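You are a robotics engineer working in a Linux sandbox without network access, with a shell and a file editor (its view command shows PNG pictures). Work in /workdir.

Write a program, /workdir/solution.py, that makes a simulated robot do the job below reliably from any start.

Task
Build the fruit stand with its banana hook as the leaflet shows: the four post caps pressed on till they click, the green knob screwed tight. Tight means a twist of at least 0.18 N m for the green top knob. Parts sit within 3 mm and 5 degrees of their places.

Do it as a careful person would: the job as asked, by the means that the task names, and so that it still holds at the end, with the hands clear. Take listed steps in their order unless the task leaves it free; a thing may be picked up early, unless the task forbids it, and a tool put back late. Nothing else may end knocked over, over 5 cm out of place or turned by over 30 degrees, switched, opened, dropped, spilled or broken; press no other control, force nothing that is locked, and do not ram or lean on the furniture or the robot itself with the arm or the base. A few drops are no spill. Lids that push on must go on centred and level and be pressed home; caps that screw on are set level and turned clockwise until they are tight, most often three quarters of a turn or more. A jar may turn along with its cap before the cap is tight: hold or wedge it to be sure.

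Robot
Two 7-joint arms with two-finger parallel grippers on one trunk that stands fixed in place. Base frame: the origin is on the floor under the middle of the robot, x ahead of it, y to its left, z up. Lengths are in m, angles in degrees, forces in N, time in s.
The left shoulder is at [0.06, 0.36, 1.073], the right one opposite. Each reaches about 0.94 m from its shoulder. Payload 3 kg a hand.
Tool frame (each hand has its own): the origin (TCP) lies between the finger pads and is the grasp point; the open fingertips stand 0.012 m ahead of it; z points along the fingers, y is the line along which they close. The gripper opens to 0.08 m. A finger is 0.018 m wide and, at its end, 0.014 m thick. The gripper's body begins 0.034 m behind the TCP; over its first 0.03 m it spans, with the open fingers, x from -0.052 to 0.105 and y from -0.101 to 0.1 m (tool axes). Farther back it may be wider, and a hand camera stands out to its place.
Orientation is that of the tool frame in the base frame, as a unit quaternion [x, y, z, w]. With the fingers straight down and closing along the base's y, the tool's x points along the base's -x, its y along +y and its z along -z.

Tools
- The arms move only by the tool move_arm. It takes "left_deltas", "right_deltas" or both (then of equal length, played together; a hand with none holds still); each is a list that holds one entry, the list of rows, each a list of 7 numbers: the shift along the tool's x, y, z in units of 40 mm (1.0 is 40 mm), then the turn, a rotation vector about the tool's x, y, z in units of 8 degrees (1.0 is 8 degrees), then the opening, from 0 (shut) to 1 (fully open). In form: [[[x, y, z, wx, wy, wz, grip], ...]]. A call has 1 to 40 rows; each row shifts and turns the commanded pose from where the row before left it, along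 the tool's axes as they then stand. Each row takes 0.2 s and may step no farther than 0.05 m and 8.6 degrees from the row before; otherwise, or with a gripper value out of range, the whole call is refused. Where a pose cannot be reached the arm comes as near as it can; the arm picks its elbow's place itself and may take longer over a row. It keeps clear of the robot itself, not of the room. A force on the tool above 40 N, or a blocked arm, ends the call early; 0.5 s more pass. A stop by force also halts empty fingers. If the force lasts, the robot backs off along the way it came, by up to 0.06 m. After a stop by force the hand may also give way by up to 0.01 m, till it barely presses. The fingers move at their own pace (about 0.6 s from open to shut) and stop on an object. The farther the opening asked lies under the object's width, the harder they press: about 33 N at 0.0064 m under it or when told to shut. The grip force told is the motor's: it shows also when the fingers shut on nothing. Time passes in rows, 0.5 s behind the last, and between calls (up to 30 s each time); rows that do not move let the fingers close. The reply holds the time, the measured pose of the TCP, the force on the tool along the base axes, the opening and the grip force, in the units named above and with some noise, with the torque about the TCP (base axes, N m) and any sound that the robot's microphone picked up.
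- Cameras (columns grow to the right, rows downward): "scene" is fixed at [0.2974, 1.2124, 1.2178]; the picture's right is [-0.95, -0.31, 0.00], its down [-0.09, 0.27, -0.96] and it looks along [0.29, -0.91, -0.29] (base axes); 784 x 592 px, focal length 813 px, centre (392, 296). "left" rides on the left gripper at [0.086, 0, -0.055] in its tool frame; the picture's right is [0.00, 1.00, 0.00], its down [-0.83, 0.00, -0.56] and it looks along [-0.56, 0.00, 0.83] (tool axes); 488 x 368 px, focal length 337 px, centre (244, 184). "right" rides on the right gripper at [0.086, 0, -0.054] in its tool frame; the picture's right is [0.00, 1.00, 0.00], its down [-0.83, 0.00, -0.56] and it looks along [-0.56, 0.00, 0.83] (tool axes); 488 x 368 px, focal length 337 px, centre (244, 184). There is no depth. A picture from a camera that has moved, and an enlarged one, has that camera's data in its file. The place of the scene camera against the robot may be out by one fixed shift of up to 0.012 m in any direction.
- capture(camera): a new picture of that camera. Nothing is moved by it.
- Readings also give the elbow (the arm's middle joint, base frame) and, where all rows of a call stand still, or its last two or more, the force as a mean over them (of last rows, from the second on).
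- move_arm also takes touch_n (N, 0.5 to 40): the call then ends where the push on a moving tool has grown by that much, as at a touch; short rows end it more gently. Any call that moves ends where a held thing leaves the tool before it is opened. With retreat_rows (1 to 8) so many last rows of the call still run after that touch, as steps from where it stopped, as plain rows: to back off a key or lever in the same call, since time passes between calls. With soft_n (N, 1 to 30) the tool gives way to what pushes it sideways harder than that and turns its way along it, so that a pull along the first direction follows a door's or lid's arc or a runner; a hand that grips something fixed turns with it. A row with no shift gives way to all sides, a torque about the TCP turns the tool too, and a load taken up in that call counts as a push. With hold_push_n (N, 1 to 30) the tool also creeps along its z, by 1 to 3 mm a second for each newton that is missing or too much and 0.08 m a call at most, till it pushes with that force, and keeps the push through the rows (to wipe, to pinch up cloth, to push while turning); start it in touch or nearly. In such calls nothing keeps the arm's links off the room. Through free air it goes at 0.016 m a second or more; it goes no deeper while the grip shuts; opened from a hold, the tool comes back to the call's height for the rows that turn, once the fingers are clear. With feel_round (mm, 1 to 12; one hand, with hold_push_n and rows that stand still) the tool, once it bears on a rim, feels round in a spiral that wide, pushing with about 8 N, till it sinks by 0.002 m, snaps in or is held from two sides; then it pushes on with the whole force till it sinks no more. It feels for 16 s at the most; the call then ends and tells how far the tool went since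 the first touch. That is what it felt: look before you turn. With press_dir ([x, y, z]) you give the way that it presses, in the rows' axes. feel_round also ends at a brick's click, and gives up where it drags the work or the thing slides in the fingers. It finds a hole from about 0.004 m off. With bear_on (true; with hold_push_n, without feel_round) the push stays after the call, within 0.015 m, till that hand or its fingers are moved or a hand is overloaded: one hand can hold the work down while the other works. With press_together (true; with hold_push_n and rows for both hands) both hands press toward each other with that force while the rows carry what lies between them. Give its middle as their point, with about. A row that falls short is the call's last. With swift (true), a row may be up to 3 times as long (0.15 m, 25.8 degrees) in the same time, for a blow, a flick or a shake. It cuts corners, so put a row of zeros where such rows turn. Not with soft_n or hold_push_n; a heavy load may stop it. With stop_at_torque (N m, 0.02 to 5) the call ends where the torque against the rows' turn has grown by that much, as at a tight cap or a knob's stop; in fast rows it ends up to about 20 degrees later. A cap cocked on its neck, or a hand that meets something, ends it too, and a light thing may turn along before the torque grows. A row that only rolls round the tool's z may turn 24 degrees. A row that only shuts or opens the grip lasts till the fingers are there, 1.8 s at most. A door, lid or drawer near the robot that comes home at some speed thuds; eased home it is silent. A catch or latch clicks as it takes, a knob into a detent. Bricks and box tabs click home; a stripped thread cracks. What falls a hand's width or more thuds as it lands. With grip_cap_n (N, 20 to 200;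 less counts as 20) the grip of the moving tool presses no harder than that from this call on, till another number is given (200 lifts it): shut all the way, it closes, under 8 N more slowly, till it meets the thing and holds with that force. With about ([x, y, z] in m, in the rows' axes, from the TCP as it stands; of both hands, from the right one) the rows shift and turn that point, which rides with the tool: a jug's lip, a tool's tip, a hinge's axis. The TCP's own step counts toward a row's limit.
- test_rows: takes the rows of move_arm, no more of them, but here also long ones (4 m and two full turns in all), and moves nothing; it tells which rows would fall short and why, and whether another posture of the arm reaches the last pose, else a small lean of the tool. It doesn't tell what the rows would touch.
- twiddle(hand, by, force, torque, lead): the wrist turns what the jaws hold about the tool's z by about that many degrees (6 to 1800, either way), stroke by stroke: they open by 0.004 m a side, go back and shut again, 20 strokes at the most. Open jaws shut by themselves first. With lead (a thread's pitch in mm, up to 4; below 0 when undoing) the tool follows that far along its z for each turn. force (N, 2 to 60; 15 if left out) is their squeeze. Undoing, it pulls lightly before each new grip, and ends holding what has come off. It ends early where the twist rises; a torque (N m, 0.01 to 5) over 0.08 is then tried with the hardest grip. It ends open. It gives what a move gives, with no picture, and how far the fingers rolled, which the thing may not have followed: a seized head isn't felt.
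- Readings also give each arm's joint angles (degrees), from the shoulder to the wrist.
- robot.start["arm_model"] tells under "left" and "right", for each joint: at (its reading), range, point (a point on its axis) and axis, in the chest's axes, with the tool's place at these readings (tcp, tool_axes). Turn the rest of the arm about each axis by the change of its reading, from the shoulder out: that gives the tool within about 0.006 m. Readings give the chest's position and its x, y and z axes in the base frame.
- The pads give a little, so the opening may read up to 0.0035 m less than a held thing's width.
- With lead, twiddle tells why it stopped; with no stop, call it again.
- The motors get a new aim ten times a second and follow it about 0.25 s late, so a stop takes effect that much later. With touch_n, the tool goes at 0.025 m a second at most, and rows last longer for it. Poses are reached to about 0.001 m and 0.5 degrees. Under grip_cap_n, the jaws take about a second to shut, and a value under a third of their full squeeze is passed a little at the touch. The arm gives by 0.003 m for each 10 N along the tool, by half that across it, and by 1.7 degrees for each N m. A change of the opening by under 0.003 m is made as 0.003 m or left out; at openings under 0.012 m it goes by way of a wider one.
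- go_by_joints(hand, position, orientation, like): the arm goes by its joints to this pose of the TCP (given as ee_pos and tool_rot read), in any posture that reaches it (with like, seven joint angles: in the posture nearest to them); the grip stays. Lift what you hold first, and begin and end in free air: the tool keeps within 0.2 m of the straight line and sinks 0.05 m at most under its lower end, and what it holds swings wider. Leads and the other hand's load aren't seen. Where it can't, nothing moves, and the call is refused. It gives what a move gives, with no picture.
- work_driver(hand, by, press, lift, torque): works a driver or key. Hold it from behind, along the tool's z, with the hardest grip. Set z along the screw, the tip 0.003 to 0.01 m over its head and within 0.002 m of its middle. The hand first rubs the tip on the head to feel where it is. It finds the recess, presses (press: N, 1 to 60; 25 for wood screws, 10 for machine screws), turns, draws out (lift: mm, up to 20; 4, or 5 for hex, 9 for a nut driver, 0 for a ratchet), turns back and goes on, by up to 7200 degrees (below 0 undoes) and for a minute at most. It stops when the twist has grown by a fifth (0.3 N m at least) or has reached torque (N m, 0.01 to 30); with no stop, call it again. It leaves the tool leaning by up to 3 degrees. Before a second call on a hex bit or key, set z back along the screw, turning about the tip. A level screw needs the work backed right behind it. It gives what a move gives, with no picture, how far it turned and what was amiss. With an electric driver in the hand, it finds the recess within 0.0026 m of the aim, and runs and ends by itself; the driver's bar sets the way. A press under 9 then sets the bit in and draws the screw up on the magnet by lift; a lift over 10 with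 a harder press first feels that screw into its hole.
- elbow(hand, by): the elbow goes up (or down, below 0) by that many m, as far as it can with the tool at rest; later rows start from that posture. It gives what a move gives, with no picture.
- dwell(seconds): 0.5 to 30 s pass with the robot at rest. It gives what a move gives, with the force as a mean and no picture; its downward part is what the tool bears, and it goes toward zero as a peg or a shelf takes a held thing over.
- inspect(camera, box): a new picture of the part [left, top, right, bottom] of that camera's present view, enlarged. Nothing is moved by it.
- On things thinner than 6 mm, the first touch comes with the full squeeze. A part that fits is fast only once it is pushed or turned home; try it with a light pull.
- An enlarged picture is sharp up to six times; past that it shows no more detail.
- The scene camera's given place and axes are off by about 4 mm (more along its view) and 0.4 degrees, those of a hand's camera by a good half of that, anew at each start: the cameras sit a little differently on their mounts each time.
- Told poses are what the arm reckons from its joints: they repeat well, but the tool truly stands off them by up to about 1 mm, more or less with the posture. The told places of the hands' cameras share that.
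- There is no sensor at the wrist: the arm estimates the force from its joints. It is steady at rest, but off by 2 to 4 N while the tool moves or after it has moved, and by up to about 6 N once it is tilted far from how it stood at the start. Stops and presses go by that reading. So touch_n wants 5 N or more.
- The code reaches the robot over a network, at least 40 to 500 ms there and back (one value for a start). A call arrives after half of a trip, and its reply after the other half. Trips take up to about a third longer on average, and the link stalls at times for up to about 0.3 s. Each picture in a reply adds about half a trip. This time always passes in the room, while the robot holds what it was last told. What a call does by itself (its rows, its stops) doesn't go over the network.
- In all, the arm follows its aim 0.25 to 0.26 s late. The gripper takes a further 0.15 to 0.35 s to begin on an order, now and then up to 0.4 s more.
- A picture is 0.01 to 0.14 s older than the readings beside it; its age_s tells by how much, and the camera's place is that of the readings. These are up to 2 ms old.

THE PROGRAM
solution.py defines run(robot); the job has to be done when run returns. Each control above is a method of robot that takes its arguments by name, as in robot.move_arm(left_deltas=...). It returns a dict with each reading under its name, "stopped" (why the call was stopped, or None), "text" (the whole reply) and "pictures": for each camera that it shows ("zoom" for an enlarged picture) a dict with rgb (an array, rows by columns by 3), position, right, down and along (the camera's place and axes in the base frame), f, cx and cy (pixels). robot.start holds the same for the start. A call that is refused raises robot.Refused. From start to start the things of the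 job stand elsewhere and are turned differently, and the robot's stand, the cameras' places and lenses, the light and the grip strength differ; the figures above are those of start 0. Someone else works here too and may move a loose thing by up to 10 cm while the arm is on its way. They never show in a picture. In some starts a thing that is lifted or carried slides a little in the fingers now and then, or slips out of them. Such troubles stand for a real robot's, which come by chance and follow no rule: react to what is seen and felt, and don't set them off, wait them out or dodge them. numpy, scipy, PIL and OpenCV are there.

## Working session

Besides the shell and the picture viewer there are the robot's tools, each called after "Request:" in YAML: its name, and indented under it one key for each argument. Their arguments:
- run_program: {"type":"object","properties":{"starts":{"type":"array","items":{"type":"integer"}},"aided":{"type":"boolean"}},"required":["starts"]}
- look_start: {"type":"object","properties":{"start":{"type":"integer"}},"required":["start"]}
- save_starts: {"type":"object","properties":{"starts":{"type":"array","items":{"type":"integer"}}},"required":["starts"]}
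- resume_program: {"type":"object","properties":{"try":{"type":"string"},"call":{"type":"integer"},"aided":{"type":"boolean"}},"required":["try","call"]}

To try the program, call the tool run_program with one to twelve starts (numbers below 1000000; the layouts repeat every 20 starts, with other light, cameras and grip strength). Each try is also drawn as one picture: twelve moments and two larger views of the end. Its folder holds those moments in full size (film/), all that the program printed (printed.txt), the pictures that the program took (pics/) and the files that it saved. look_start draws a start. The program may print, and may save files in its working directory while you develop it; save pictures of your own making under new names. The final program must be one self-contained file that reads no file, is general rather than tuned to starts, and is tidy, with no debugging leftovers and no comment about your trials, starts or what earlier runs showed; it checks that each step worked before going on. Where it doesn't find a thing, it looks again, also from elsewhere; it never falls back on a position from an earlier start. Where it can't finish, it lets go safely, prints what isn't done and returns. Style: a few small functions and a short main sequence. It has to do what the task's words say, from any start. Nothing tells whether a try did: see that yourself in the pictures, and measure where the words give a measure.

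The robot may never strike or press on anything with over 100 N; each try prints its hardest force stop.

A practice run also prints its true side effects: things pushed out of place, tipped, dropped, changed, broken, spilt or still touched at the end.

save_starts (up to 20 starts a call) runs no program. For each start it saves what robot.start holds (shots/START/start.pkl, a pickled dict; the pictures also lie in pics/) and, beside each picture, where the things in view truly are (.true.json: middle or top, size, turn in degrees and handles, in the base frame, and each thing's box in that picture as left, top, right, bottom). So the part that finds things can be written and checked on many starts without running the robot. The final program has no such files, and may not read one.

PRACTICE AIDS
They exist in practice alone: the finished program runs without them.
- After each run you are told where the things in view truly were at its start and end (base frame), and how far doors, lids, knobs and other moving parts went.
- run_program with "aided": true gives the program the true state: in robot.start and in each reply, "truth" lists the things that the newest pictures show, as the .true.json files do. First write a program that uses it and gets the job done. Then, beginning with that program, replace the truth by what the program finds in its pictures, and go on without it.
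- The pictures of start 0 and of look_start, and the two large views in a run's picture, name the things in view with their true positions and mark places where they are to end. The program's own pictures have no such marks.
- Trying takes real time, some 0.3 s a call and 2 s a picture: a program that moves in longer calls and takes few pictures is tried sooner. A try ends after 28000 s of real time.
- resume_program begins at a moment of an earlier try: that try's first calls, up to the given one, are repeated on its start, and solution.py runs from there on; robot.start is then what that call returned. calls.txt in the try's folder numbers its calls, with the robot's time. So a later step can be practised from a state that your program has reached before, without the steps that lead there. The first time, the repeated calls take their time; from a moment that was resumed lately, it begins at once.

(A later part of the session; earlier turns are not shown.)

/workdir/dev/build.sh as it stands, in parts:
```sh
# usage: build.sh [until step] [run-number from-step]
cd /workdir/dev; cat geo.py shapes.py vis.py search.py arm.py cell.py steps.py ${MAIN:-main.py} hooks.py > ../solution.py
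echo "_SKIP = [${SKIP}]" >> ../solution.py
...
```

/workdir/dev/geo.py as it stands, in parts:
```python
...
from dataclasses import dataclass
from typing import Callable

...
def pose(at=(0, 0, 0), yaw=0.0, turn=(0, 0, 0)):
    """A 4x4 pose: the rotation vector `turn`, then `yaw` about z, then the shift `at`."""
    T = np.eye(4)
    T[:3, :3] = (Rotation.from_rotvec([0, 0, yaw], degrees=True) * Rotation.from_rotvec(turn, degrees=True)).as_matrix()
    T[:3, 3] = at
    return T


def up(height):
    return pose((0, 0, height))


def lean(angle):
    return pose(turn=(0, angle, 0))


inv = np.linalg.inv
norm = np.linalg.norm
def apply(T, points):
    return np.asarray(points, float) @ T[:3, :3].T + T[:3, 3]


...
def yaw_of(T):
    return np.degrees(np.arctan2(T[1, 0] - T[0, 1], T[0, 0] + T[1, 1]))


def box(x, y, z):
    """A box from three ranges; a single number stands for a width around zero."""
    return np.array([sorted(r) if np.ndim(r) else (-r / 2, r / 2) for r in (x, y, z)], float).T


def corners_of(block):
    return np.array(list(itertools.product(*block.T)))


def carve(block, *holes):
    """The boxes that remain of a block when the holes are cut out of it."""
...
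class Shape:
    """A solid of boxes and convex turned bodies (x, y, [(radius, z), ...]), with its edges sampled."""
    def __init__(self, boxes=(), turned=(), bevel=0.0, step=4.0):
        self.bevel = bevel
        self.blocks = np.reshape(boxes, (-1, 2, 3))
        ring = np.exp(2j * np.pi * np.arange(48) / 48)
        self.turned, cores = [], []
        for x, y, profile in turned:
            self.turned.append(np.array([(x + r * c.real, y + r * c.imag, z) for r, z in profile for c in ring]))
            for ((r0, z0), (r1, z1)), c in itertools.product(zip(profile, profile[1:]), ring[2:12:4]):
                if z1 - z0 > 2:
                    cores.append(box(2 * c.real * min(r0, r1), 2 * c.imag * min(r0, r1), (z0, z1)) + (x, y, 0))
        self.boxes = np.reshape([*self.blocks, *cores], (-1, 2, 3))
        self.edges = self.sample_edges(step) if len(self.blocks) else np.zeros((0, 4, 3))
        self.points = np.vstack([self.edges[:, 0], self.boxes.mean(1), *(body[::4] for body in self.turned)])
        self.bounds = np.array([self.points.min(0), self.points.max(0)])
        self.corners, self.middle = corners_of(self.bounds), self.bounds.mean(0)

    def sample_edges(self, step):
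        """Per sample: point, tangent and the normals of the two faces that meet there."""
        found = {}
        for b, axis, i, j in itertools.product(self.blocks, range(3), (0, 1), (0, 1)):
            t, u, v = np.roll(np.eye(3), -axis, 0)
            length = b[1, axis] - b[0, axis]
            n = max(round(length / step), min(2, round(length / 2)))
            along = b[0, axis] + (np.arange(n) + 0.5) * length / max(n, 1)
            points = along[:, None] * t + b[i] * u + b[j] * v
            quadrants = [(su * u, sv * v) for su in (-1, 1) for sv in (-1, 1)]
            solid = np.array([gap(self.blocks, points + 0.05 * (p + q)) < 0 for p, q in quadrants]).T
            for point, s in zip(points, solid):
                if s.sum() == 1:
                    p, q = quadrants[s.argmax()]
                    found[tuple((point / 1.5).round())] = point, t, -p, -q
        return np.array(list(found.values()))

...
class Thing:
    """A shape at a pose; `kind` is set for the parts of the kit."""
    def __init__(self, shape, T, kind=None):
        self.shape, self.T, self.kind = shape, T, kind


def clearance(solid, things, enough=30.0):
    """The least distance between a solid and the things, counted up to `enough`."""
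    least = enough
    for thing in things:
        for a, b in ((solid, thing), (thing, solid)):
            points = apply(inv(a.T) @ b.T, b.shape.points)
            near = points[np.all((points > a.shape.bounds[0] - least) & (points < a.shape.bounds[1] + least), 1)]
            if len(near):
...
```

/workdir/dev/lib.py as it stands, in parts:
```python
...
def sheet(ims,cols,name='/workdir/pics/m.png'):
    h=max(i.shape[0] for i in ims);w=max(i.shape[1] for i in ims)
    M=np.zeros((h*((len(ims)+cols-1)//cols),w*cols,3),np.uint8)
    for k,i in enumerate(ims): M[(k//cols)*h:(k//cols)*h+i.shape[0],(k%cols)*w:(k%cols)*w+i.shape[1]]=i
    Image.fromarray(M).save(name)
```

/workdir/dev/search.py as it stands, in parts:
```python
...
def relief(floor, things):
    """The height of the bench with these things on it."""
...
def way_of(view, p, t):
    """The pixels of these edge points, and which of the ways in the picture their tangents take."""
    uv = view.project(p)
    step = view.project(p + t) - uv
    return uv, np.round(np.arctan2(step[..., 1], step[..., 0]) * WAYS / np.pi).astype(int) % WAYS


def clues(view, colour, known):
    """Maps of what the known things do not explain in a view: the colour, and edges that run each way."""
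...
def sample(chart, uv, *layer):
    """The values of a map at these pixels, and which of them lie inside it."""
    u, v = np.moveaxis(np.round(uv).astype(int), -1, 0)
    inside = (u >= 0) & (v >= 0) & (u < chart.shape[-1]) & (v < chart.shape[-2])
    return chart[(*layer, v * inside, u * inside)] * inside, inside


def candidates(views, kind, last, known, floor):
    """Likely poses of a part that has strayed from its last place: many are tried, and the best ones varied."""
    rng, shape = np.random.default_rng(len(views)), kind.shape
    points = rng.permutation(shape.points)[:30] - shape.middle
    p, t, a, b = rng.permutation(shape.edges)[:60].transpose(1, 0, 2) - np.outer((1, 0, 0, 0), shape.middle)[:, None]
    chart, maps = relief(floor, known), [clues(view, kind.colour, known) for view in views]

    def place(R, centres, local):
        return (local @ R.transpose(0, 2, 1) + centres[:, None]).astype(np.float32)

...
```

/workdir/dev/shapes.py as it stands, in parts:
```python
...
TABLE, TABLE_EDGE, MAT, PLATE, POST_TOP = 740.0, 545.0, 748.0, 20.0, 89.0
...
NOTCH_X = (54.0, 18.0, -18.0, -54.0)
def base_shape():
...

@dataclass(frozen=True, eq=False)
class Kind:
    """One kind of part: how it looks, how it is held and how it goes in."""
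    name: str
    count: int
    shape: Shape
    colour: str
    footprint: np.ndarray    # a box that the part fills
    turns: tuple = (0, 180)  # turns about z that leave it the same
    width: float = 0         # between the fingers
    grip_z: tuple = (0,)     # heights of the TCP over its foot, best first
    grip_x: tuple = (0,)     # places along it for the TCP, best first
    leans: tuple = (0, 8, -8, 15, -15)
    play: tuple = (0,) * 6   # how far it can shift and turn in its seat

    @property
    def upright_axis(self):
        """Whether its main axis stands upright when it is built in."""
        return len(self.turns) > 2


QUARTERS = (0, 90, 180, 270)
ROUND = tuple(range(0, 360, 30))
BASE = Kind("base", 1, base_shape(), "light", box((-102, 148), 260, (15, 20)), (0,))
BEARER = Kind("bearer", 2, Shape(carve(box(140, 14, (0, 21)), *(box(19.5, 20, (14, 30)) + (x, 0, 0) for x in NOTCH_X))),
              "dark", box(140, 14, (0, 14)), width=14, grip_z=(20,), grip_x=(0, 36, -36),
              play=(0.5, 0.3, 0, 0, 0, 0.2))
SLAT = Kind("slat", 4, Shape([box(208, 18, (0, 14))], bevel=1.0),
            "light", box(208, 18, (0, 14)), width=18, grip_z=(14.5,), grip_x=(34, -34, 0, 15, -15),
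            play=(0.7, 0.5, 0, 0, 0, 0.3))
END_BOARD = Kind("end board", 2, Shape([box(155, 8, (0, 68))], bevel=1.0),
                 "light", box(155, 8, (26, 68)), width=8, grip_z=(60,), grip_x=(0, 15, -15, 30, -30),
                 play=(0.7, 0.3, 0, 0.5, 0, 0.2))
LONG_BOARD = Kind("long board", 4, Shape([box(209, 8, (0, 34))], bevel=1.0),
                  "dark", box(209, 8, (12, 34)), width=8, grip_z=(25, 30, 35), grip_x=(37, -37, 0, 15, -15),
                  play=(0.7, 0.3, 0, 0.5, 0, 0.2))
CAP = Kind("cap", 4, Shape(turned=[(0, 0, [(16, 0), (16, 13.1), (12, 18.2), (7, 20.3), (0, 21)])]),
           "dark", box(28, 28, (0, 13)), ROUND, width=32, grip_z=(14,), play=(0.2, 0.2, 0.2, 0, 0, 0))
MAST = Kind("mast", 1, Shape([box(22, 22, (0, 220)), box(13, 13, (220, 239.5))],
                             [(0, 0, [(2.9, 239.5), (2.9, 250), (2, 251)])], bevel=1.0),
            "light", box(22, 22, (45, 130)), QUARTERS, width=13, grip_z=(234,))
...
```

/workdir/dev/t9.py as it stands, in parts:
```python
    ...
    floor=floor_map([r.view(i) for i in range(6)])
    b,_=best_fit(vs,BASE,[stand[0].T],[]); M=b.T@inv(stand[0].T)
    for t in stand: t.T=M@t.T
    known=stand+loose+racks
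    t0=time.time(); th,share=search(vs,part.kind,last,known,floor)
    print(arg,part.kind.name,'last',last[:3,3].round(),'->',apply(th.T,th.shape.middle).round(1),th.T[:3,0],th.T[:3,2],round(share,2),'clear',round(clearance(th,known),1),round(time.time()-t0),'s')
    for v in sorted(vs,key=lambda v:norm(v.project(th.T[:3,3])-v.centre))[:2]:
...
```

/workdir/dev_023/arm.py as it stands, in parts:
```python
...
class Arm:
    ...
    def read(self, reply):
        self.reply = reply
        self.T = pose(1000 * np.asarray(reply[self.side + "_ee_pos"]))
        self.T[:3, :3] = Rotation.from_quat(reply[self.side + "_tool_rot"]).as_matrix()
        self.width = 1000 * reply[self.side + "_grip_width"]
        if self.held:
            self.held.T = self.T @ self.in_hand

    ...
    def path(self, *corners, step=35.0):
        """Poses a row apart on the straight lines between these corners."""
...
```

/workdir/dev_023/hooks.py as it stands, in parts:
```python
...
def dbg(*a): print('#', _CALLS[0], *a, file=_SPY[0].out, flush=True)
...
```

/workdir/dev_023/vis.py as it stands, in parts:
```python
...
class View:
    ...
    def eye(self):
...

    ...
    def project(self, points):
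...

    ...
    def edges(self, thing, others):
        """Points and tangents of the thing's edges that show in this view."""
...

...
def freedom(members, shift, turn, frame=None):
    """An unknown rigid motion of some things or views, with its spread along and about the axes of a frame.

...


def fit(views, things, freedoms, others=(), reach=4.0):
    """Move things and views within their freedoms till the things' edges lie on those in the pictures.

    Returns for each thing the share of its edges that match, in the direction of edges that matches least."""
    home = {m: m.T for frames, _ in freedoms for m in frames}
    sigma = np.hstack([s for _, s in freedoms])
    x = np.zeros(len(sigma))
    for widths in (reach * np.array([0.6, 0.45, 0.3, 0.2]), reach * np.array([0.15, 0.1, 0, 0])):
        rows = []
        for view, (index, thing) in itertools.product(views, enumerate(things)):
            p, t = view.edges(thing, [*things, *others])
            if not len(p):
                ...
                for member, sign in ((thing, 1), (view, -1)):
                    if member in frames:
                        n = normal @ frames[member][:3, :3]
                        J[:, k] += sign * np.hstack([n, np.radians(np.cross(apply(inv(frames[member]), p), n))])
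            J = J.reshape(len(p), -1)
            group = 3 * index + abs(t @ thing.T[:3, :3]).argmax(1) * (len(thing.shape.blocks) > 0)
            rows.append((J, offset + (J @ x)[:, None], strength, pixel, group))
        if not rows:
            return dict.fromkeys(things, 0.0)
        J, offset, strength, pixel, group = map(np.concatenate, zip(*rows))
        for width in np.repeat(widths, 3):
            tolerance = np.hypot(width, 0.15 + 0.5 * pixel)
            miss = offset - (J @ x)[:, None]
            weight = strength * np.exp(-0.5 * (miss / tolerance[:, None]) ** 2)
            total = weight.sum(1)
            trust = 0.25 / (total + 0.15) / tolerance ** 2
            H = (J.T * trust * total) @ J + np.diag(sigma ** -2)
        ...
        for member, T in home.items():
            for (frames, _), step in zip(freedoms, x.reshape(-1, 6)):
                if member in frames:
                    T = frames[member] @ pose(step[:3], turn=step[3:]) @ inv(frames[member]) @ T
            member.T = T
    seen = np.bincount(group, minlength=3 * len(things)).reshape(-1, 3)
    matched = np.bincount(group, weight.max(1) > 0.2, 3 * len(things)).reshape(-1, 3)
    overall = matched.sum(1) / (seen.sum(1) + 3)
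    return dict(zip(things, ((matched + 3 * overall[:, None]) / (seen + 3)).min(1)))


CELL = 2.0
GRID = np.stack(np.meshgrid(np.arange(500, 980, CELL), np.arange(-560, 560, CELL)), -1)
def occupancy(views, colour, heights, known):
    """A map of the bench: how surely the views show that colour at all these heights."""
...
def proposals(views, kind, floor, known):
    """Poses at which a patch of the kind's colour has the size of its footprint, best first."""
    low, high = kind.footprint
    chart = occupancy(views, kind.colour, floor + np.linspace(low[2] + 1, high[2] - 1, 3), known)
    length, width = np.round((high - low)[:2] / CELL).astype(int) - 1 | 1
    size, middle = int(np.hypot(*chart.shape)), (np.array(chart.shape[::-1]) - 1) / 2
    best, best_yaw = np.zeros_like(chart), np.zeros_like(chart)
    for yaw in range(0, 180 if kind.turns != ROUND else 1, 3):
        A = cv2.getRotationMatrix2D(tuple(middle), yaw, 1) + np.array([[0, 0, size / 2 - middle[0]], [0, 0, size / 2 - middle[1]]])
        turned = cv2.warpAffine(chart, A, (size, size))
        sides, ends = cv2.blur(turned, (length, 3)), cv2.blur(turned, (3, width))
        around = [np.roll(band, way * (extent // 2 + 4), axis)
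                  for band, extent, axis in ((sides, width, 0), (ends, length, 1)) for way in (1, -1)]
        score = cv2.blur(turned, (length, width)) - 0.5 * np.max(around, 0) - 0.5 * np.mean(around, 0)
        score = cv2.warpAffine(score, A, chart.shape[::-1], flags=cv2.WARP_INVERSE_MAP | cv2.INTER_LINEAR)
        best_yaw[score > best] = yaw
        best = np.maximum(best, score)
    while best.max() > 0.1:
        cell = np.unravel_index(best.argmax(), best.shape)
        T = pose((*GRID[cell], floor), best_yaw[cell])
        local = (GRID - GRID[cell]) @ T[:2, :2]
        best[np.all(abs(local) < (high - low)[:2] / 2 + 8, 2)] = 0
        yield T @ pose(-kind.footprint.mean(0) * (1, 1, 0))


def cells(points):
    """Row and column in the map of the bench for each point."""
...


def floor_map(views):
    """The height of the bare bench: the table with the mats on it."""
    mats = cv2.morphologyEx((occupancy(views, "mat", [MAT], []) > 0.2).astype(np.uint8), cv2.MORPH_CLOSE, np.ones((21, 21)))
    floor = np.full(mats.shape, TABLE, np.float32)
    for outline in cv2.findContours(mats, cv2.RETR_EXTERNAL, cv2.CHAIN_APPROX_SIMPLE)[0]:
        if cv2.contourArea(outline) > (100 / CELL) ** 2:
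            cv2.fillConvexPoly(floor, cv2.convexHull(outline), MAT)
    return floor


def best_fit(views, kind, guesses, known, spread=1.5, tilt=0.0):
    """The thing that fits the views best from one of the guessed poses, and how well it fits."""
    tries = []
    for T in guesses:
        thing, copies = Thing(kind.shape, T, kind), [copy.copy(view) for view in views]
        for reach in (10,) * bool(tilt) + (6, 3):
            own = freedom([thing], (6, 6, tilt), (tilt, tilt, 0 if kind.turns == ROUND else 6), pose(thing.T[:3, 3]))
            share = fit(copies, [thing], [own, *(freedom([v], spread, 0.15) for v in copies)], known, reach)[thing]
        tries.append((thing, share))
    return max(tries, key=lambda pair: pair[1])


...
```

View /workdir/pics/m.png

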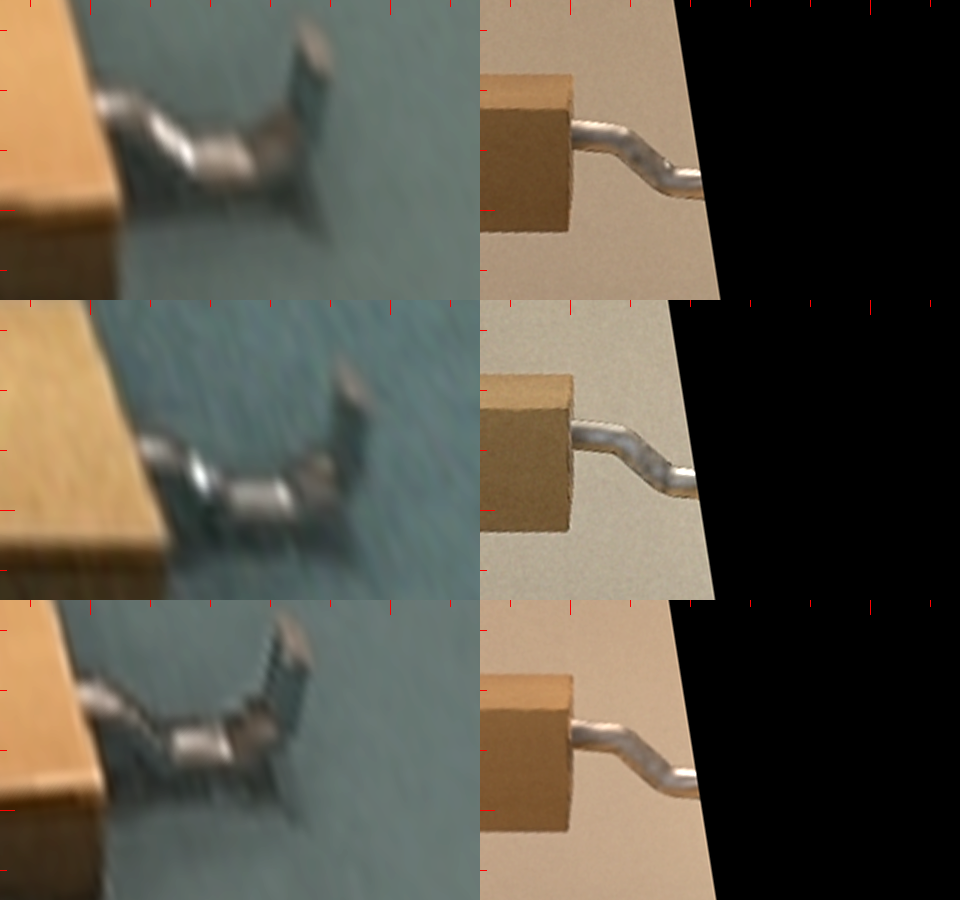

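```bash
cd /workdir/dev; python3 - <<'E'
def sub(f,*pairs):
    s=open(f).read()
    for a,b in pairs:
        assert s.count(a)==1,(f,a,s.count(a))
        s=s.replace(a,b)
    open(f,'w').write(s)
sub('geo.py',
("self.corners, self.middle = corners_of(self.bounds), self.bounds.mean(0)","self.corners = corners_of(self.bounds)"),
("from typing import Callable","from typing import Callable, NamedTuple"),
('''        self.shape, self.T, self.kind = shape, T, kind
''','''        self.shape, self.T, self.kind = shape, T, kind

    @property
    def points(self):
        return apply(self.T, self.shape.points)

    @property
    def middle(self):
        return apply(self.T, self.kind.body.mean(0))
'''),
('''def box(x, y, z):''','''def level(T):
    return pose(T[:3, 3], yaw_of(T))


def box(x, y, z):'''))
s=open('shapes.py').read()
i=s.index('@dataclass(frozen'); 
s=s[:i]+'''@dataclass(frozen=True, eq=False)
class Kind:
    """One kind of part: how it looks, how it is held and how it goes in."""
    name: str
    count: int
    shape: Shape
    colour: str
    body: np.ndarray         # the box round what can be gripped
    band: tuple              # heights between which it shows whole where it is laid out
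    turns: tuple = (0, 180)  # turns about z that leave it the same
    width: float = 0         # between the fingers
    grip_z: tuple = (0,)     # heights of the TCP over its foot, best first
    grip_x: tuple = (0,)     # places along it for the TCP, best first
    leans: tuple = (0, 8, -8, 15, -15)
    play: tuple = (0,) * 6   # how far it can shift and turn in its seat

    @property
    def axial(self):
        """Whether it is shaped round its upright axis; the other parts are bars along x."""
        return len(self.turns) > 2

    @functools.cached_property
    def sides(self):
        """For each side that may face up: a frame in the part's middle with z out of it, and the size in that frame."""
        turns = [pose(yaw=spin) @ lean(angle) if self.axial else pose(turn=(angle, 0, 0)) @ pose(yaw=spin)
                 for angle in QUARTERS for spin in (QUARTERS if self.turns == QUARTERS else (0, 180))]
        return [(pose(self.body.mean(0)) @ G, abs(np.ptp(self.body, axis=0) @ G[:3, :3])) for G in turns]


QUARTERS = (0, 90, 180, 270)
ROUND = tuple(range(0, 360, 30))
BASE = Kind("base", 1, base_shape(), "light", box((-102, 148), 260, (0, PLATE)), (15, 20), (0,))
BEARER = Kind("bearer", 2, Shape(carve(box(140, 14, (0, 21)), *(box(19.5, 20, (14, 30)) + (x, 0, 0) for x in NOTCH_X))),
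              "dark", box(140, 14, (0, 21)), (0, 14), width=14, grip_z=(20,), grip_x=(0, 36, -36),
              play=(0.5, 0.3, 0, 0, 0, 0.2))
SLAT = Kind("slat", 4, Shape([box(208, 18, (0, 14))], bevel=1.0),
            "light", box(208, 18, (0, 14)), (0, 14), width=18, grip_z=(14.5,), grip_x=(34, -34, 0, 15, -15),
            play=(0.7, 0.5, 0, 0, 0, 0.3))
END_BOARD = Kind("end board", 2, Shape(carve(box(155, 8, (0, 68)), box(62, 20, (36, 55))), bevel=1.0),
                 "light", box(155, 8, (0, 68)), (26, 68), width=8, grip_z=(60,), grip_x=(0, 15, -15, 30, -30),
                 play=(0.7, 0.3, 0, 0.5, 0, 0.2))
LONG_BOARD = Kind("long board", 4, Shape([box(209, 8, (0, 34))], bevel=1.0),
                  "dark", box(209, 8, (0, 34)), (12, 34), width=8, grip_z=(25, 30, 35), grip_x=(37, -37, 0, 15, -15),
                  play=(0.7, 0.3, 0, 0.5, 0, 0.2))
CAP = Kind("cap", 4, Shape(turned=[(0, 0, [(16, 0), (16, 13.1), (12, 18.2), (7, 20.3), (0, 21)])]),
           "dark", box(32, 32, (0, 21)), (0, 13), ROUND, width=32, grip_z=(14,), play=(0.2, 0.2, 0.2, 0, 0, 0))
MAST = Kind("mast", 1, Shape([box(22, 22, (0, 220)), box(13, 13, (220, 239.5))],
                             [(0, 0, [(2.9, 239.5), (2.9, 250), (2, 251)])], bevel=1.0),
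            "light", box(22, 22, (0, 220)), (45, 130), QUARTERS, width=13, grip_z=(234,))
HOOK = [box((101, 109), 3.6, (11, 14.6)), box((116, 128), 3.6, (3, 6.6)), box((134, 138), 4, (11, 25))]
HOOK_ARM = Kind("hook arm", 1, Shape(carve(box((-16, 100), 26, (0, 20)), box(14, 14, (-1, 30))) + HOOK),
                "light", box((-16, 100), 26, (0, 20)), (0, 20), (0,), width=26, grip_z=(15,), grip_x=(35, 50),
                play=(0.3, 0.3, 0.3, 0.5, 1.5, 1.5))
KNOB = Kind("knob", 1, Shape(turned=[(0, 0, [(12, 0), (12, 13)]),
                                     (0, 0, [(12, 13), (16, 16.3), (16, 22.8), (14.6, 25.4), (13.3, 26.7), (0, 27)])]),
            "green", box(32, 32, (0, 27)), (16, 24), ROUND, width=32, grip_z=(20,), leans=(0,))
'''+s[s.index('PARTS = '):]
open('shapes.py','w').write(s)

s=open('vis.py').read()
s=s.replace('''def fit(views, things, freedoms, others=(), reach=4.0):
    """Move things and views within their freedoms till the things' edges lie on those in the pictures.

    Returns for each thing the share of its edges that match, in the direction of edges that matches least."""''','''class Match(NamedTuple):
    thing: Thing
    share: float = 0.0   # of its edges that match, in the direction of edges that matches least
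    gain: float = 0.0    # edge points that match, less those that do not


def fit(views, things, freedoms, others=(), reach=4.0):
    """Move things and views within their freedoms till the things' edges lie on those in the pictures."""''')
s=s.replace("return dict.fromkeys(things, 0.0)","return [Match(thing) for thing in things]")
s=s.replace("    return dict(zip(things, ((matched + 3 * overall[:, None]) / (seen + 3)).min(1)))",
"    return list(map(Match, things, ((matched + 3 * overall[:, None]) / (seen + 3)).min(1), (2 * matched - seen).sum(1)))")
s=s.replace('''    low, high = kind.footprint
    chart = occupancy(views, kind.colour, floor + np.linspace(low[2] + 1, high[2] - 1, 3), known)
    length, width = np.round((high - low)[:2] / CELL).astype(int) - 1 | 1
''','''    footprint = np.ptp(kind.body, axis=0)[:2] - 4 * (kind.turns == ROUND)
    chart = occupancy(views, kind.colour, floor + np.linspace(kind.band[0] + 1, kind.band[1] - 1, 3), known)
    chart[GRID[..., 0] < TABLE_EDGE - 30] = 0
    length, width = np.round(footprint / CELL).astype(int) - 1 | 1
''')
s=s.replace("abs(local) < (high - low)[:2] / 2 + 8","abs(local) < footprint / 2 + 8").replace("pose(-kind.footprint.mean(0) * (1, 1, 0))","pose(-kind.body.mean(0) * (1, 1, 0))")
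s=s.replace('''            cv2.fillConvexPoly(floor, cv2.convexHull(outline), MAT)
    return floor''','''            cv2.fillConvexPoly(floor, cv2.convexHull(outline), MAT)
    return floor * (GRID[..., 0] > TABLE_EDGE)''')
i=s.index('def best_fit')
s=s[:i]+'''def refit(views, kind, T, known, spread=1.5, tilt=0.0):
    """How a thing of this kind fits the views, near this pose; it may rise and tilt only if `tilt` is given."""
    thing, views = Thing(kind.shape, T, kind), [copy.copy(view) for view in views]
    spin = 0 if kind.turns == ROUND and abs(T[2, 2]) > 0.99 else 6
    for reach in (10,) * bool(tilt) + (6, 3):
        own = freedom([thing], (6, 6, tilt), (tilt, tilt, spin), pose(thing.middle))
        match, = fit(views, [thing], [own, *(freedom([view], spread, 0.15) for view in views)], known, reach)
    return match


def find(views, kind, count, known, floor):
    """Up to `count` things of this kind that stand upright on the floor, clear of the known things."""
    found, middle = [], pose(kind.body.mean(0))
    turns = {BASE: QUARTERS, HOOK_ARM: (0, 180), MAST: (0, 30, 60)}.get(kind, (0,))
    for T in itertools.islice(proposals(views, kind, TABLE if kind is BASE else MAT, known), count + 3):
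        T[2, 3] = floor[cells(T[:3, 3])]
        tries = (refit(views, kind, T @ middle @ pose(yaw=turn) @ inv(middle), known + found) for turn in turns)
        thing, share, _ = max(tries, key=lambda match: match.share)
        dbg('   find', kind.name, thing.T[:3, 3], yaw_of(thing.T).round(1), round(share, 2), round(clearance(thing, known + found), 1)) if share < 0.6 else 0
        if share > 0.5 and T[2, 3] >= TABLE and clearance(thing, known + found) > -2.5:
            found.append(thing)
        if len(found) == count:
            break
    return found
'''
open('vis.py','w').write(s)

s=open('search.py').read()
i=s.index('def candidates')
s=s[:i]+'''class Scorer:
    """Rates many poses of a part at once, each given by a rotation matrix and the place of the part's middle."""

    def __init__(self, views, kind, known, heights, rng):
        self.views, self.heights = views, heights
        self.points = rng.permutation(kind.shape.points)[:30] - kind.body.mean(0)
        self.edges = rng.permutation(kind.shape.edges)[:60] - np.outer((1, 0, 0, 0), kind.body.mean(0))
        self.tints, self.slopes = zip(*(clues(view, kind.colour, known) for view in views))

    def over_rest(self, R, middles):
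        world = self.points @ R.transpose(0, 2, 1) + middles[:, None]
        return (world[..., 2] - self.heights[cells(world)]).min(1)

    def colour(self, R, middles):
        world = 0.8 * self.points[:16] @ R.transpose(0, 2, 1) + middles[:, None]
        hits, count = sum(np.sum(sample(tint, view.project(world)), 2) for view, tint in zip(self.views, self.tints))
        return hits / (count + 4) * (middles[:, 2] > TABLE)

    def outline(self, R, middles, blur):
        p, t, a, b = self.edges.transpose(1, 0, 2)
        hits, count = 0, 20
        for view, slopes in zip(self.views, self.slopes):
            wide = np.array([cv2.GaussianBlur(cv2.dilate(slope, np.ones((blur, blur))), (0, 0), blur / 3) for slope in slopes])
            ray = (view.eye - middles)[:, None] @ R - p
            facing = ((ray * a).sum(2) > 0) | ((ray * b).sum(2) > 0)
            strength, inside = sample(wide, *way_of(view, p @ R.transpose(0, 2, 1) + middles[:, None], t @ R.transpose(0, 2, 1)))
            hits, count = hits + (strength * facing).sum(1), count + (inside & facing).sum(1)
        return hits / count


def candidates(views, kind, near, known, heights, tries=200000):
    """Likely poses of a part that lies somewhere about this place: many are tried, and the best ones varied."""
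    rng, size = np.random.default_rng(int(near[0])), np.ptp(kind.body, axis=0)
    scorer = Scorer(views, kind, known, heights, rng)
    angles = rng.normal(0, 18, (tries, 3)) * (rng.random((tries, 3)) < 0.4) + rng.uniform(0, 360, (tries, 1)) * (0, 0, 1)
    R = Rotation.from_euler("xyz", angles, degrees=True).as_matrix() @ rng.choice([S[:3, :3].T for S, _ in kind.sides], tries)
    middles = near + rng.normal(0, 1, (tries, 3)) * np.exp(rng.uniform(1.5, 5.3, (tries, 1)))
    middles[:, 2] -= scorer.over_rest(R, middles)
    best = np.argsort(-scorer.colour(R, middles))[:12000]
    R, middles = R[best], middles[best]
    for blur in (9, 7, 5, 5, 3, 3):
        score = scorer.colour(R, middles) * (0.1 + scorer.outline(R, middles, blur))
        order = np.argsort(-score / (1 + (scorer.over_rest(R, middles) / 15) ** 2))
        patch = np.round(np.hstack([middles / 20, 3 * abs(R[:, 2]), 2 * abs(R[:, 0])]))
        best = order[np.sort(np.unique(patch[order], axis=0, return_index=True)[1])[:15 * blur]].repeat(60)
        change = rng.normal(0, blur / 2, (len(best), 6)) * (rng.random((len(best), 6)) < 0.5)
        change[::60] = 0
        middles = middles[best] + (R[best] @ (change[:, :3] * (0.7 + size / 100))[..., None])[..., 0]
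        R = R[best] @ Rotation.from_rotvec(change[:, 3:] * 2 / (size.sum() - size)).as_matrix()
    return [np.block([[R[k], middles[k, :, None]], [0, 0, 0, 1]]) @ pose(-kind.body.mean(0)) for k in range(0, 600, 60)]


def headroom(thing, heights):
    """How far a thing stands over this map of heights."""
    points = thing.points
    return (points[:, 2] - heights[cells(points)]).min()


def rested(kind, T, heights):
    return up(-headroom(Thing(kind.shape, T), heights)) @ T


def upper_side(thing):
    """The pose of the frame of the thing's side that faces up."""
    return max((thing.T @ S for S, _ in thing.kind.sides), key=lambda F: F[2, 2])


def search(views, kind, near, known, floor):
    """The best match for a part that lies anyhow, somewhere about this place."""
    views, heights = sorted(views, key=lambda view: norm(view.eye - near))[:4], relief(floor, known)

    def merit(match):
        resting = 1 + (headroom(match.thing, heights) / 12) ** 2
        return match.gain / resting * (1 + 0.03 * match.thing.T[2, 2] + 0.1 * (upper_side(match.thing)[2, 2] > 0.99999))

    rough = max((refit(views, kind, T, known, 0.5, 4) for T in candidates(views, kind, near, known, heights)), key=merit)
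    side = upper_side(rough.thing)
    sides = [level(side) @ pose(yaw=yaw) for yaw in ROUND[:6]] if kind.turns == ROUND else [level(side)]
    flat = [rested(kind, F @ inv(S), heights) for F in sides for S, _ in kind.sides]
    tilted = [side @ inv(S) for S, _ in kind.sides] + flat * (kind is KNOB)
    tries = [refit(views, kind, T, known, 0.5, tilt) for poses, tilt in ((flat, 0), (tilted, 4)) for T in poses]
    for m in sorted([rough, *tries], key=merit)[:-7:-1]: dbg('  cand', round(merit(m)), round(m.gain), round(m.share, 2), m.thing.middle, m.thing.T[:3, 0], m.thing.T[:3, 2], round(headroom(m.thing, heights), 1))
    best = max([rough, *tries], key=merit)
    if kind.turns == ROUND:
        best.thing.T = best.thing.T @ pose(yaw=np.degrees(np.arctan2(best.thing.T[2, 1], best.thing.T[2, 0])))
    return best
'''
open('search.py','w').write(s)
sub('t9.py',("b,_=best_fit(vs,BASE,[stand[0].T],[])","b=refit(vs,BASE,stand[0].T,[]).thing"),("th,share=search(vs,part.kind,last,known,floor)","th,share,_=search(vs,part.kind,last[:3,3],known,floor)"),("apply(th.T,th.shape.middle).round","th.middle.round"),("apply(th.T,th.shape.middle)","th.middle"))
E
python3 t9.py 022_start100:193 022_start102:82 022_start113:181 022_start119:59 023_start129:266 023_start122:127 023_start125:492 023_start112:482 023_start126:618 023_start127:609 023_start127:547 023_start126:132 2>&1 | tail -20
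```

```text
022_start100:193 slat last [625. 325. 795.] -> [628.4 324.2 755. ] [0.01 1.   0.  ] [-0. -0.  1.] 0.65 clear 21.6 7 s
022_start102:82 bearer last [ 692. -103.  893.] -> [ 703.3 -135.1  747. ] [-1. -0.  0.] [-0.  1.  0.] 0.74 clear 9.2 7 s
022_start113:181 slat last [664. 307. 792.] -> [667.5 308.2 755. ] [ 0. -1.  0.] [-0.  0.  1.] 0.6 clear 21.1 7 s
022_start119:59 bearer last [680.  75. 787.] -> [680.1  74.9 764.5] [ 1. -0. -0.] [0. 0. 1.] 0.69 clear -0.1 7 s
023_start129:266 end board last [ 864. -253.  854.] -> [ 834.9 -238.4  772. ] [0.01 1.   0.  ] [ 1.   -0.01  0.  ] 0.69 clear -4.0 7 s
023_start122:127 slat last [581. 356. 803.] -> [599.  373.2 755. ] [-0.  1.  0.] [-0. -0.  1.] 0.84 clear 8.2 6 s
023_start125:492 cap last [ 757. -398.  802.] -> [506.7  16.6  16. ] [-0. -0.  1.] [0.62 0.79 0.  ] 0.51 clear 30.0 6 s
023_start112:482 cap last [ 778. -339.  802.] -> [ 982.3 -147.   756. ] [ 0. -0.  1.] [-0.89  0.45  0.  ] 0.64 clear 30.0 6 s
023_start126:618 hook arm last [ 733. -168. 1065.] -> [ 731.6 -204.9  758. ] [-1.    0.01  0.  ] [0. 0. 1.] 0.74 clear 25.6 7 s
023_start127:609 knob last [ 609. -359.  806.] -> [ 607.4 -356.8  761.5] [0.78 0.63 0.  ] [-0. -0.  1.] 0.97 clear 30.0 9 s
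023_start127:547 hook arm last [ 725. -260.  808.] -> [ 722.5 -264.8  758. ] [-1.  -0.1  0. ] [0. 0. 1.] 0.78 clear 19.7 7 s
023_start126:132 slat last [603. 260. 864.] -> [588.9 272.5 755. ] [ 0.03 -1.   -0.  ] [-0. -0.  1.] 0.82 clear 16.3 6 s
```

```bash
cd /workdir/dev; python3 - <<'E'
s=open('search.py').read()
s=s.replace('''    def colour(self, R, middles):
        world = 0.8 * self.points[:16] @ R.transpose(0, 2, 1) + middles[:, None]
        hits, count = sum(np.sum(sample(tint, view.project(world)), 2) for view, tint in zip(self.views, self.tints))
        return hits / (count + 4) * (middles[:, 2] > TABLE)
''','''    def coloured(self, R, middles, scale):
        world = scale * self.points[:16] @ R.transpose(0, 2, 1) + middles[:, None]
        hits, count = sum(np.sum(sample(tint, view.project(world)), 2) for view, tint in zip(self.views, self.tints))
        return hits / (count + 4) * (middles[:, 2] > TABLE)

    def colour(self, R, middles):
        """How much of it has the part's colour; a part without edges has to stand out from what lies round it."""
        return self.coloured(R, middles, 0.8) - (0 if len(self.edges) else 0.6 * self.coloured(R, middles, 1.8))
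''')
s=s.replace("match.gain / resting * (","match.gain * (match.thing.middle[2] > TABLE) / resting * (")
open('search.py','w').write(s)
E
V=1 python3 t9.py 023_start129:266 023_start125:492 023_start112:482 2>&1 | tail -22
```

```text
  cand 382 347 0.69 [ 834.92 -238.39  772.  ] [0.01 1.   0.  ] [ 1.   -0.01  0.  ] 0.0
  cand 382 347 0.69 [ 834.92 -238.39  772.  ] [-0.01 -1.   -0.  ] [ 1.   -0.01  0.  ] 0.0
  cand 339 347 0.68 [ 834.52 -238.26  776.28] [-0.01 -1.    0.  ] [ 1.   -0.01  0.  ] 4.2
  cand 339 347 0.68 [ 834.51 -238.26  776.28] [ 0.01  1.   -0.  ] [ 1.   -0.01  0.  ] 4.2
  cand 137 618 0.72 [ 834.67 -238.17  776.03] [ 0.01  1.   -0.  ] [-1.    0.01  0.  ] 23.9
  cand 134 618 0.72 [ 834.66 -238.25  776.33] [ 0.01  1.   -0.  ] [-1.    0.01  0.  ] 24.2
023_start129:266 end board last [ 864. -253.  854.] -> [ 834.9 -238.4  772. ] [0.01 1.   0.  ] [ 1.   -0.01  0.  ] 0.69 clear -4.0 7 s
  cand 120 106 0.97 [ 679.34 -342.04  758.5 ] [ 0.59 -0.81  0.  ] [-0. -0.  1.] -0.0
  cand 120 106 0.97 [ 679.33 -342.04  758.5 ] [-0.4  -0.91 -0.  ] [-0. -0.  1.] -0.0
  cand 120 106 0.97 [ 679.33 -342.04  758.5 ] [0.4  0.91 0.  ] [-0. -0.  1.] -0.0
  cand 120 106 0.97 [ 679.33 -342.05  758.5 ] [0.81 0.59 0.  ] [-0. -0.  1.] -0.0
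  cand 120 106 0.97 [ 679.33 -342.05  758.5 ] [-0.81 -0.59 -0.  ] [-0. -0.  1.] -0.0
  cand 120 106 0.97 [ 679.34 -342.07  758.5 ] [0.99 0.11 0.  ] [-0. -0.  1.] -0.0
023_start125:492 cap last [ 757. -398.  802.] -> [ 679.3 -342.   758.5] [0.99 0.12 0.  ] [-0. -0.  1.] 0.97 clear 30.0 7 s
  cand 18 16 0.78 [1231.52 -125.18  750.5 ] [0.97 0.26 0.  ] [-0.  0.  1.] -0.0
  cand 18 16 0.78 [1231.46 -125.17  750.5 ] [-0.97 -0.26 -0.  ] [-0.  0.  1.] -0.0
  cand 18 16 0.78 [1231.52 -125.18  750.5 ] [ 0.96 -0.26  0.  ] [-0.  0.  1.] -0.0
  cand 18 16 0.78 [1231.46 -125.17  750.5 ] [-0.96  0.26 -0.  ] [-0.  0.  1.] -0.0
  cand 18 16 0.78 [1231.48 -125.17  750.5 ] [ 0.7  -0.71  0.  ] [-0.  0.  1.] -0.0
  cand 18 16 0.78 [1231.66 -125.15  750.5 ] [-0.7   0.71 -0.  ] [-0.  0.  1.] -0.0
023_start112:482 cap last [ 778. -339.  802.] -> [1231.7 -125.2  750.5] [ 0.57 -0.82  0.  ] [-0.  0.  1.] 0.78 clear 30.0 6 s
```

View /workdir/pics/m.png

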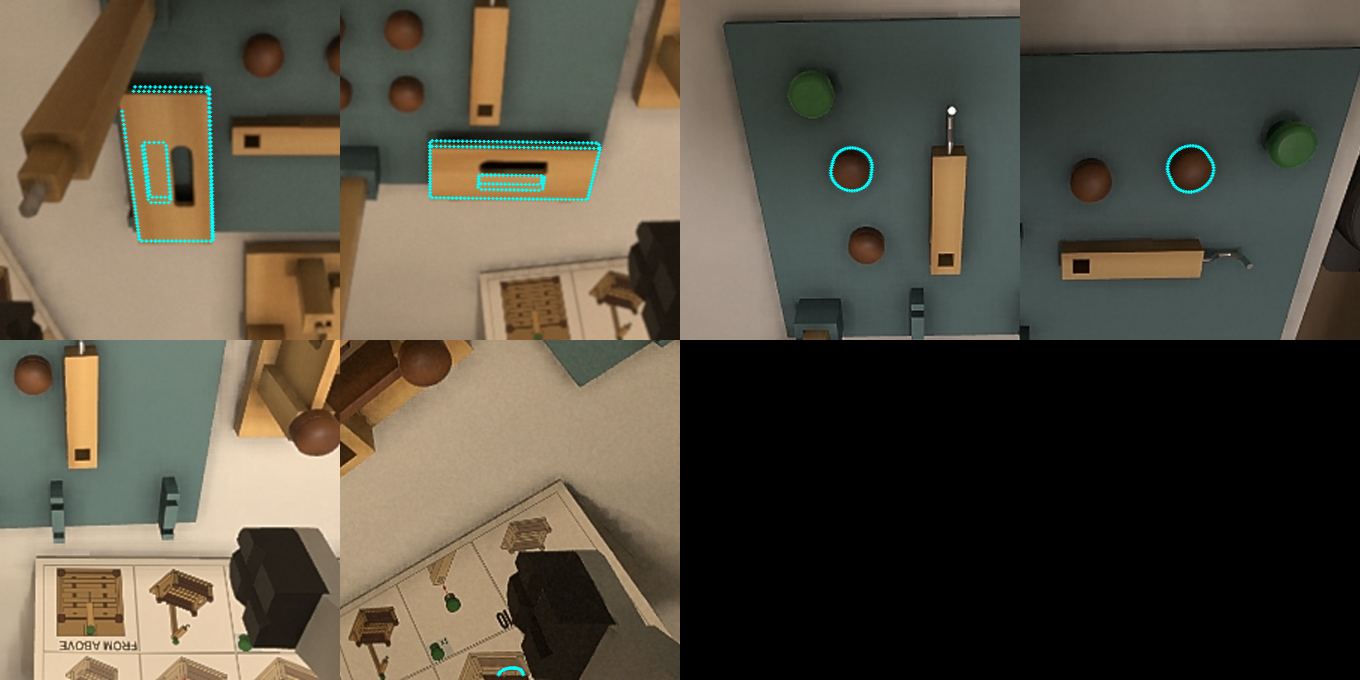

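```bash
cd /workdir/dev; python3 - <<'E'
def sub(f,*pairs):
    s=open(f).read()
    for a,b in pairs:
        assert s.count(a)==1,(f,a,s.count(a))
        s=s.replace(a,b)
    open(f,'w').write(s)
sub('geo.py',('''    def sample_edges(self, step):''','''    @functools.cached_property
    def filling(self):
        """Points all through the solid."""
        grids = [itertools.product(*(np.linspace(*span, 2 + int(np.ptp(span) / 7)) for span in b.T)) for b in self.blocks]
        return np.vstack([self.points, *itertools.chain(*grids)])

    def sample_edges(self, step):'''),
('''    @property
    def points(self):
        return apply(self.T, self.shape.points)

''',''))
sub('search.py',("    points = thing.points\n","    points = apply(thing.T, thing.shape.filling)\n"),
("rng.permutation(kind.shape.points)[:30]","rng.permutation(kind.shape.filling)[:50]"),
("(middles[:, 2] > TABLE)\n","(middles[:, 2] > TABLE) * (middles[:, 0] < GRID[0, -1, 0])\n"))
E
cat >> t9.py <<'E'
if os.environ.get('C'):
    ims=[]
    for v in vs[3:]: ims.append(np.dstack([clues(v,part.kind.colour,known)[0]*255]*3).astype(np.uint8))
    sheet(ims+[v.rgb for v in vs[3:]],3)
E
C=1 V=1 python3 t9.py 023_start129:266 023_start112:482 2>&1 | grep -v "^  cand" ; grep -E "plan cap" ../runs/023_start112/trace.txt | cut -c1-70
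```

```text
023_start129:266 end board last [ 864. -253.  854.] -> [ 834.8 -238.   776. ] [-0.01 -1.    0.  ] [-1.    0.01 -0.  ] 0.72 clear -0.0 7 s
023_start112:482 cap last [ 778. -339.  802.] -> [ 976.4 -140.9  763.1] [-0.46  0.29  0.84] [ 0.71 -0.44  0.55] 0.69 clear 30.0 7 s
# 393 plan cap right [ 709.33 -343.67  748.  ] hold [ 0.  0. 14.] [ 0.
# 421 plan cap right [ 712.41 -408.52  748.  ] hold [ 0.  0. 14.] [ 0.
# 448 plan cap right [ 777.43 -405.73  748.  ] hold [ 0.  0. 14.] [ 0.
# 475 plan cap right [ 774.24 -340.64  748.  ] hold [ 0.  0. 14.] [ 0.
# 506 plan cap right [ 706.99 -312.    748.  ] hold [ 0.  0. 14.] [ 0.
```

View /workdir/pics/m.png

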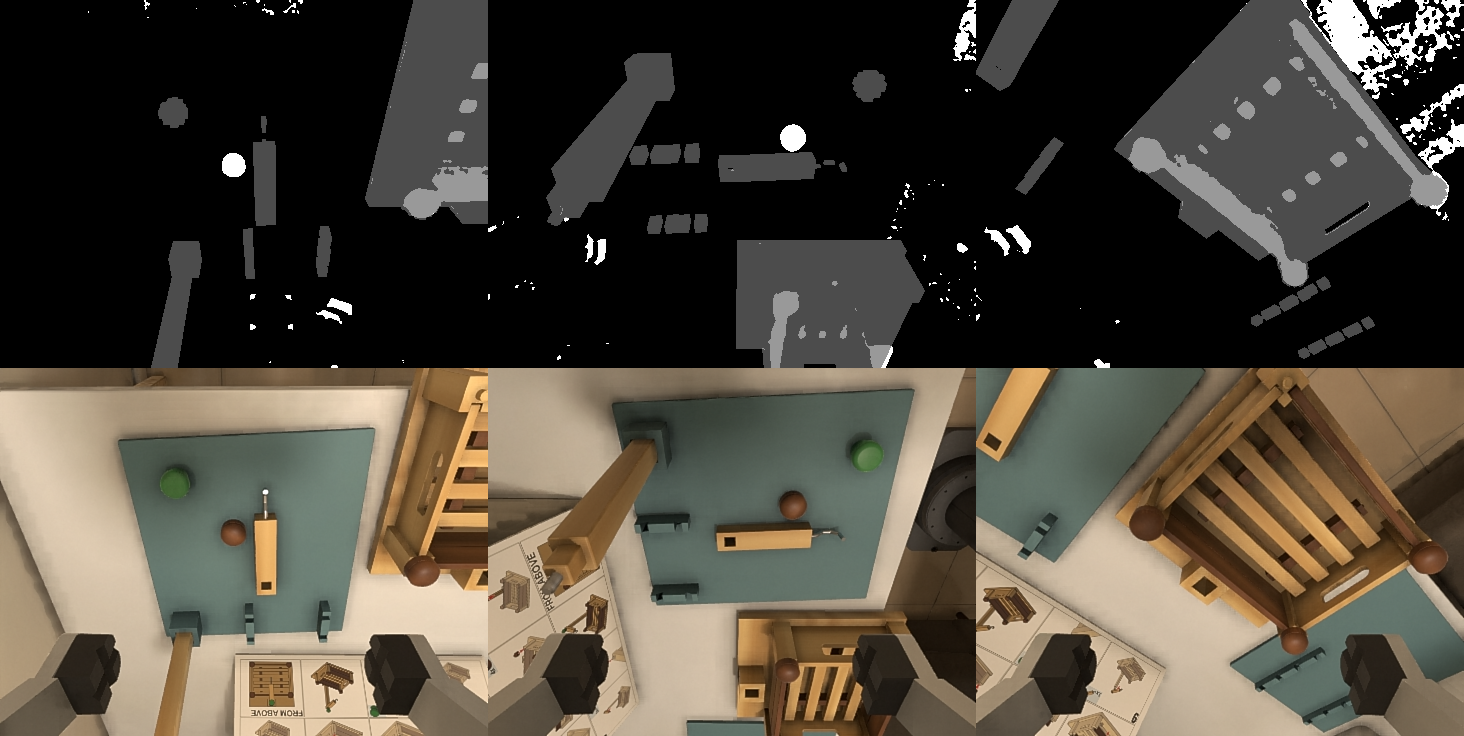

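```bash
cd /workdir/dev; cat > /tmp/dbg.py <<'E'
import sys; sys.argv=['x','023_start112:482']; sys.path.insert(0,'/workdir/dev')
exec(open('/workdir/dev/t9.py').read())
near=last[:3,3]; views=sorted(vs,key=lambda v:norm(v.eye-near))[:4]; h=relief(floor,known)
for T in candidates(views,CAP,near,known,h)[:4]:
    m=refit(views,CAP,T,known,.5,4); print(T[:3,3],T[:3,2],m.thing.middle,m.share,m.gain,headroom(m.thing,h))
sc=Scorer(views,CAP,known,h,np.random.default_rng(1)); R=np.eye(3)[None]; c=np.array([[707,-312,758.5]])
print(sc.coloured(R,c,.8),sc.coloured(R,c,1.8),sc.over_rest(R,c),[v.eye for v in views])
E
python3 /tmp/dbg.py
```

```text
023_start112:482 cap last [ 778. -339.  802.] -> [ 976.4 -140.9  763.1] [-0.46  0.29  0.84] [ 0.71 -0.44  0.55] 0.69 clear 30.0 8 s
[ 967.63 -137.5   754.41] [ 0.82 -0.39  0.43] [ 977.69 -144.69  760.77] 0.6060606060606061 45.0 1.778837053976531
[ 969.03 -131.65  756.29] [ 0.66 -0.62  0.43] [ 976.35 -140.94  763.09] 0.6852791878172587 76.0 4.3164833211948235
[ 969.12 -133.71  754.43] [ 0.77 -0.48  0.42] [ 975.8  -140.97  761.5 ] 0.6326530612244898 55.0 2.6414368675751803
[ 970.22 -133.03  755.37] [ 0.61 -0.64  0.47] [ 975.93 -140.79  761.75] 0.625 53.0 2.8270980332989666
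[0.62] [0.22] [0.] [array([ 780.08, -489.94, 1121.02]), array([ 549.86, -169.71, 1119.45]), array([ 489.74, -299.75, 1120.26]), array([ 550.28,  170.16, 1119.34])]
```

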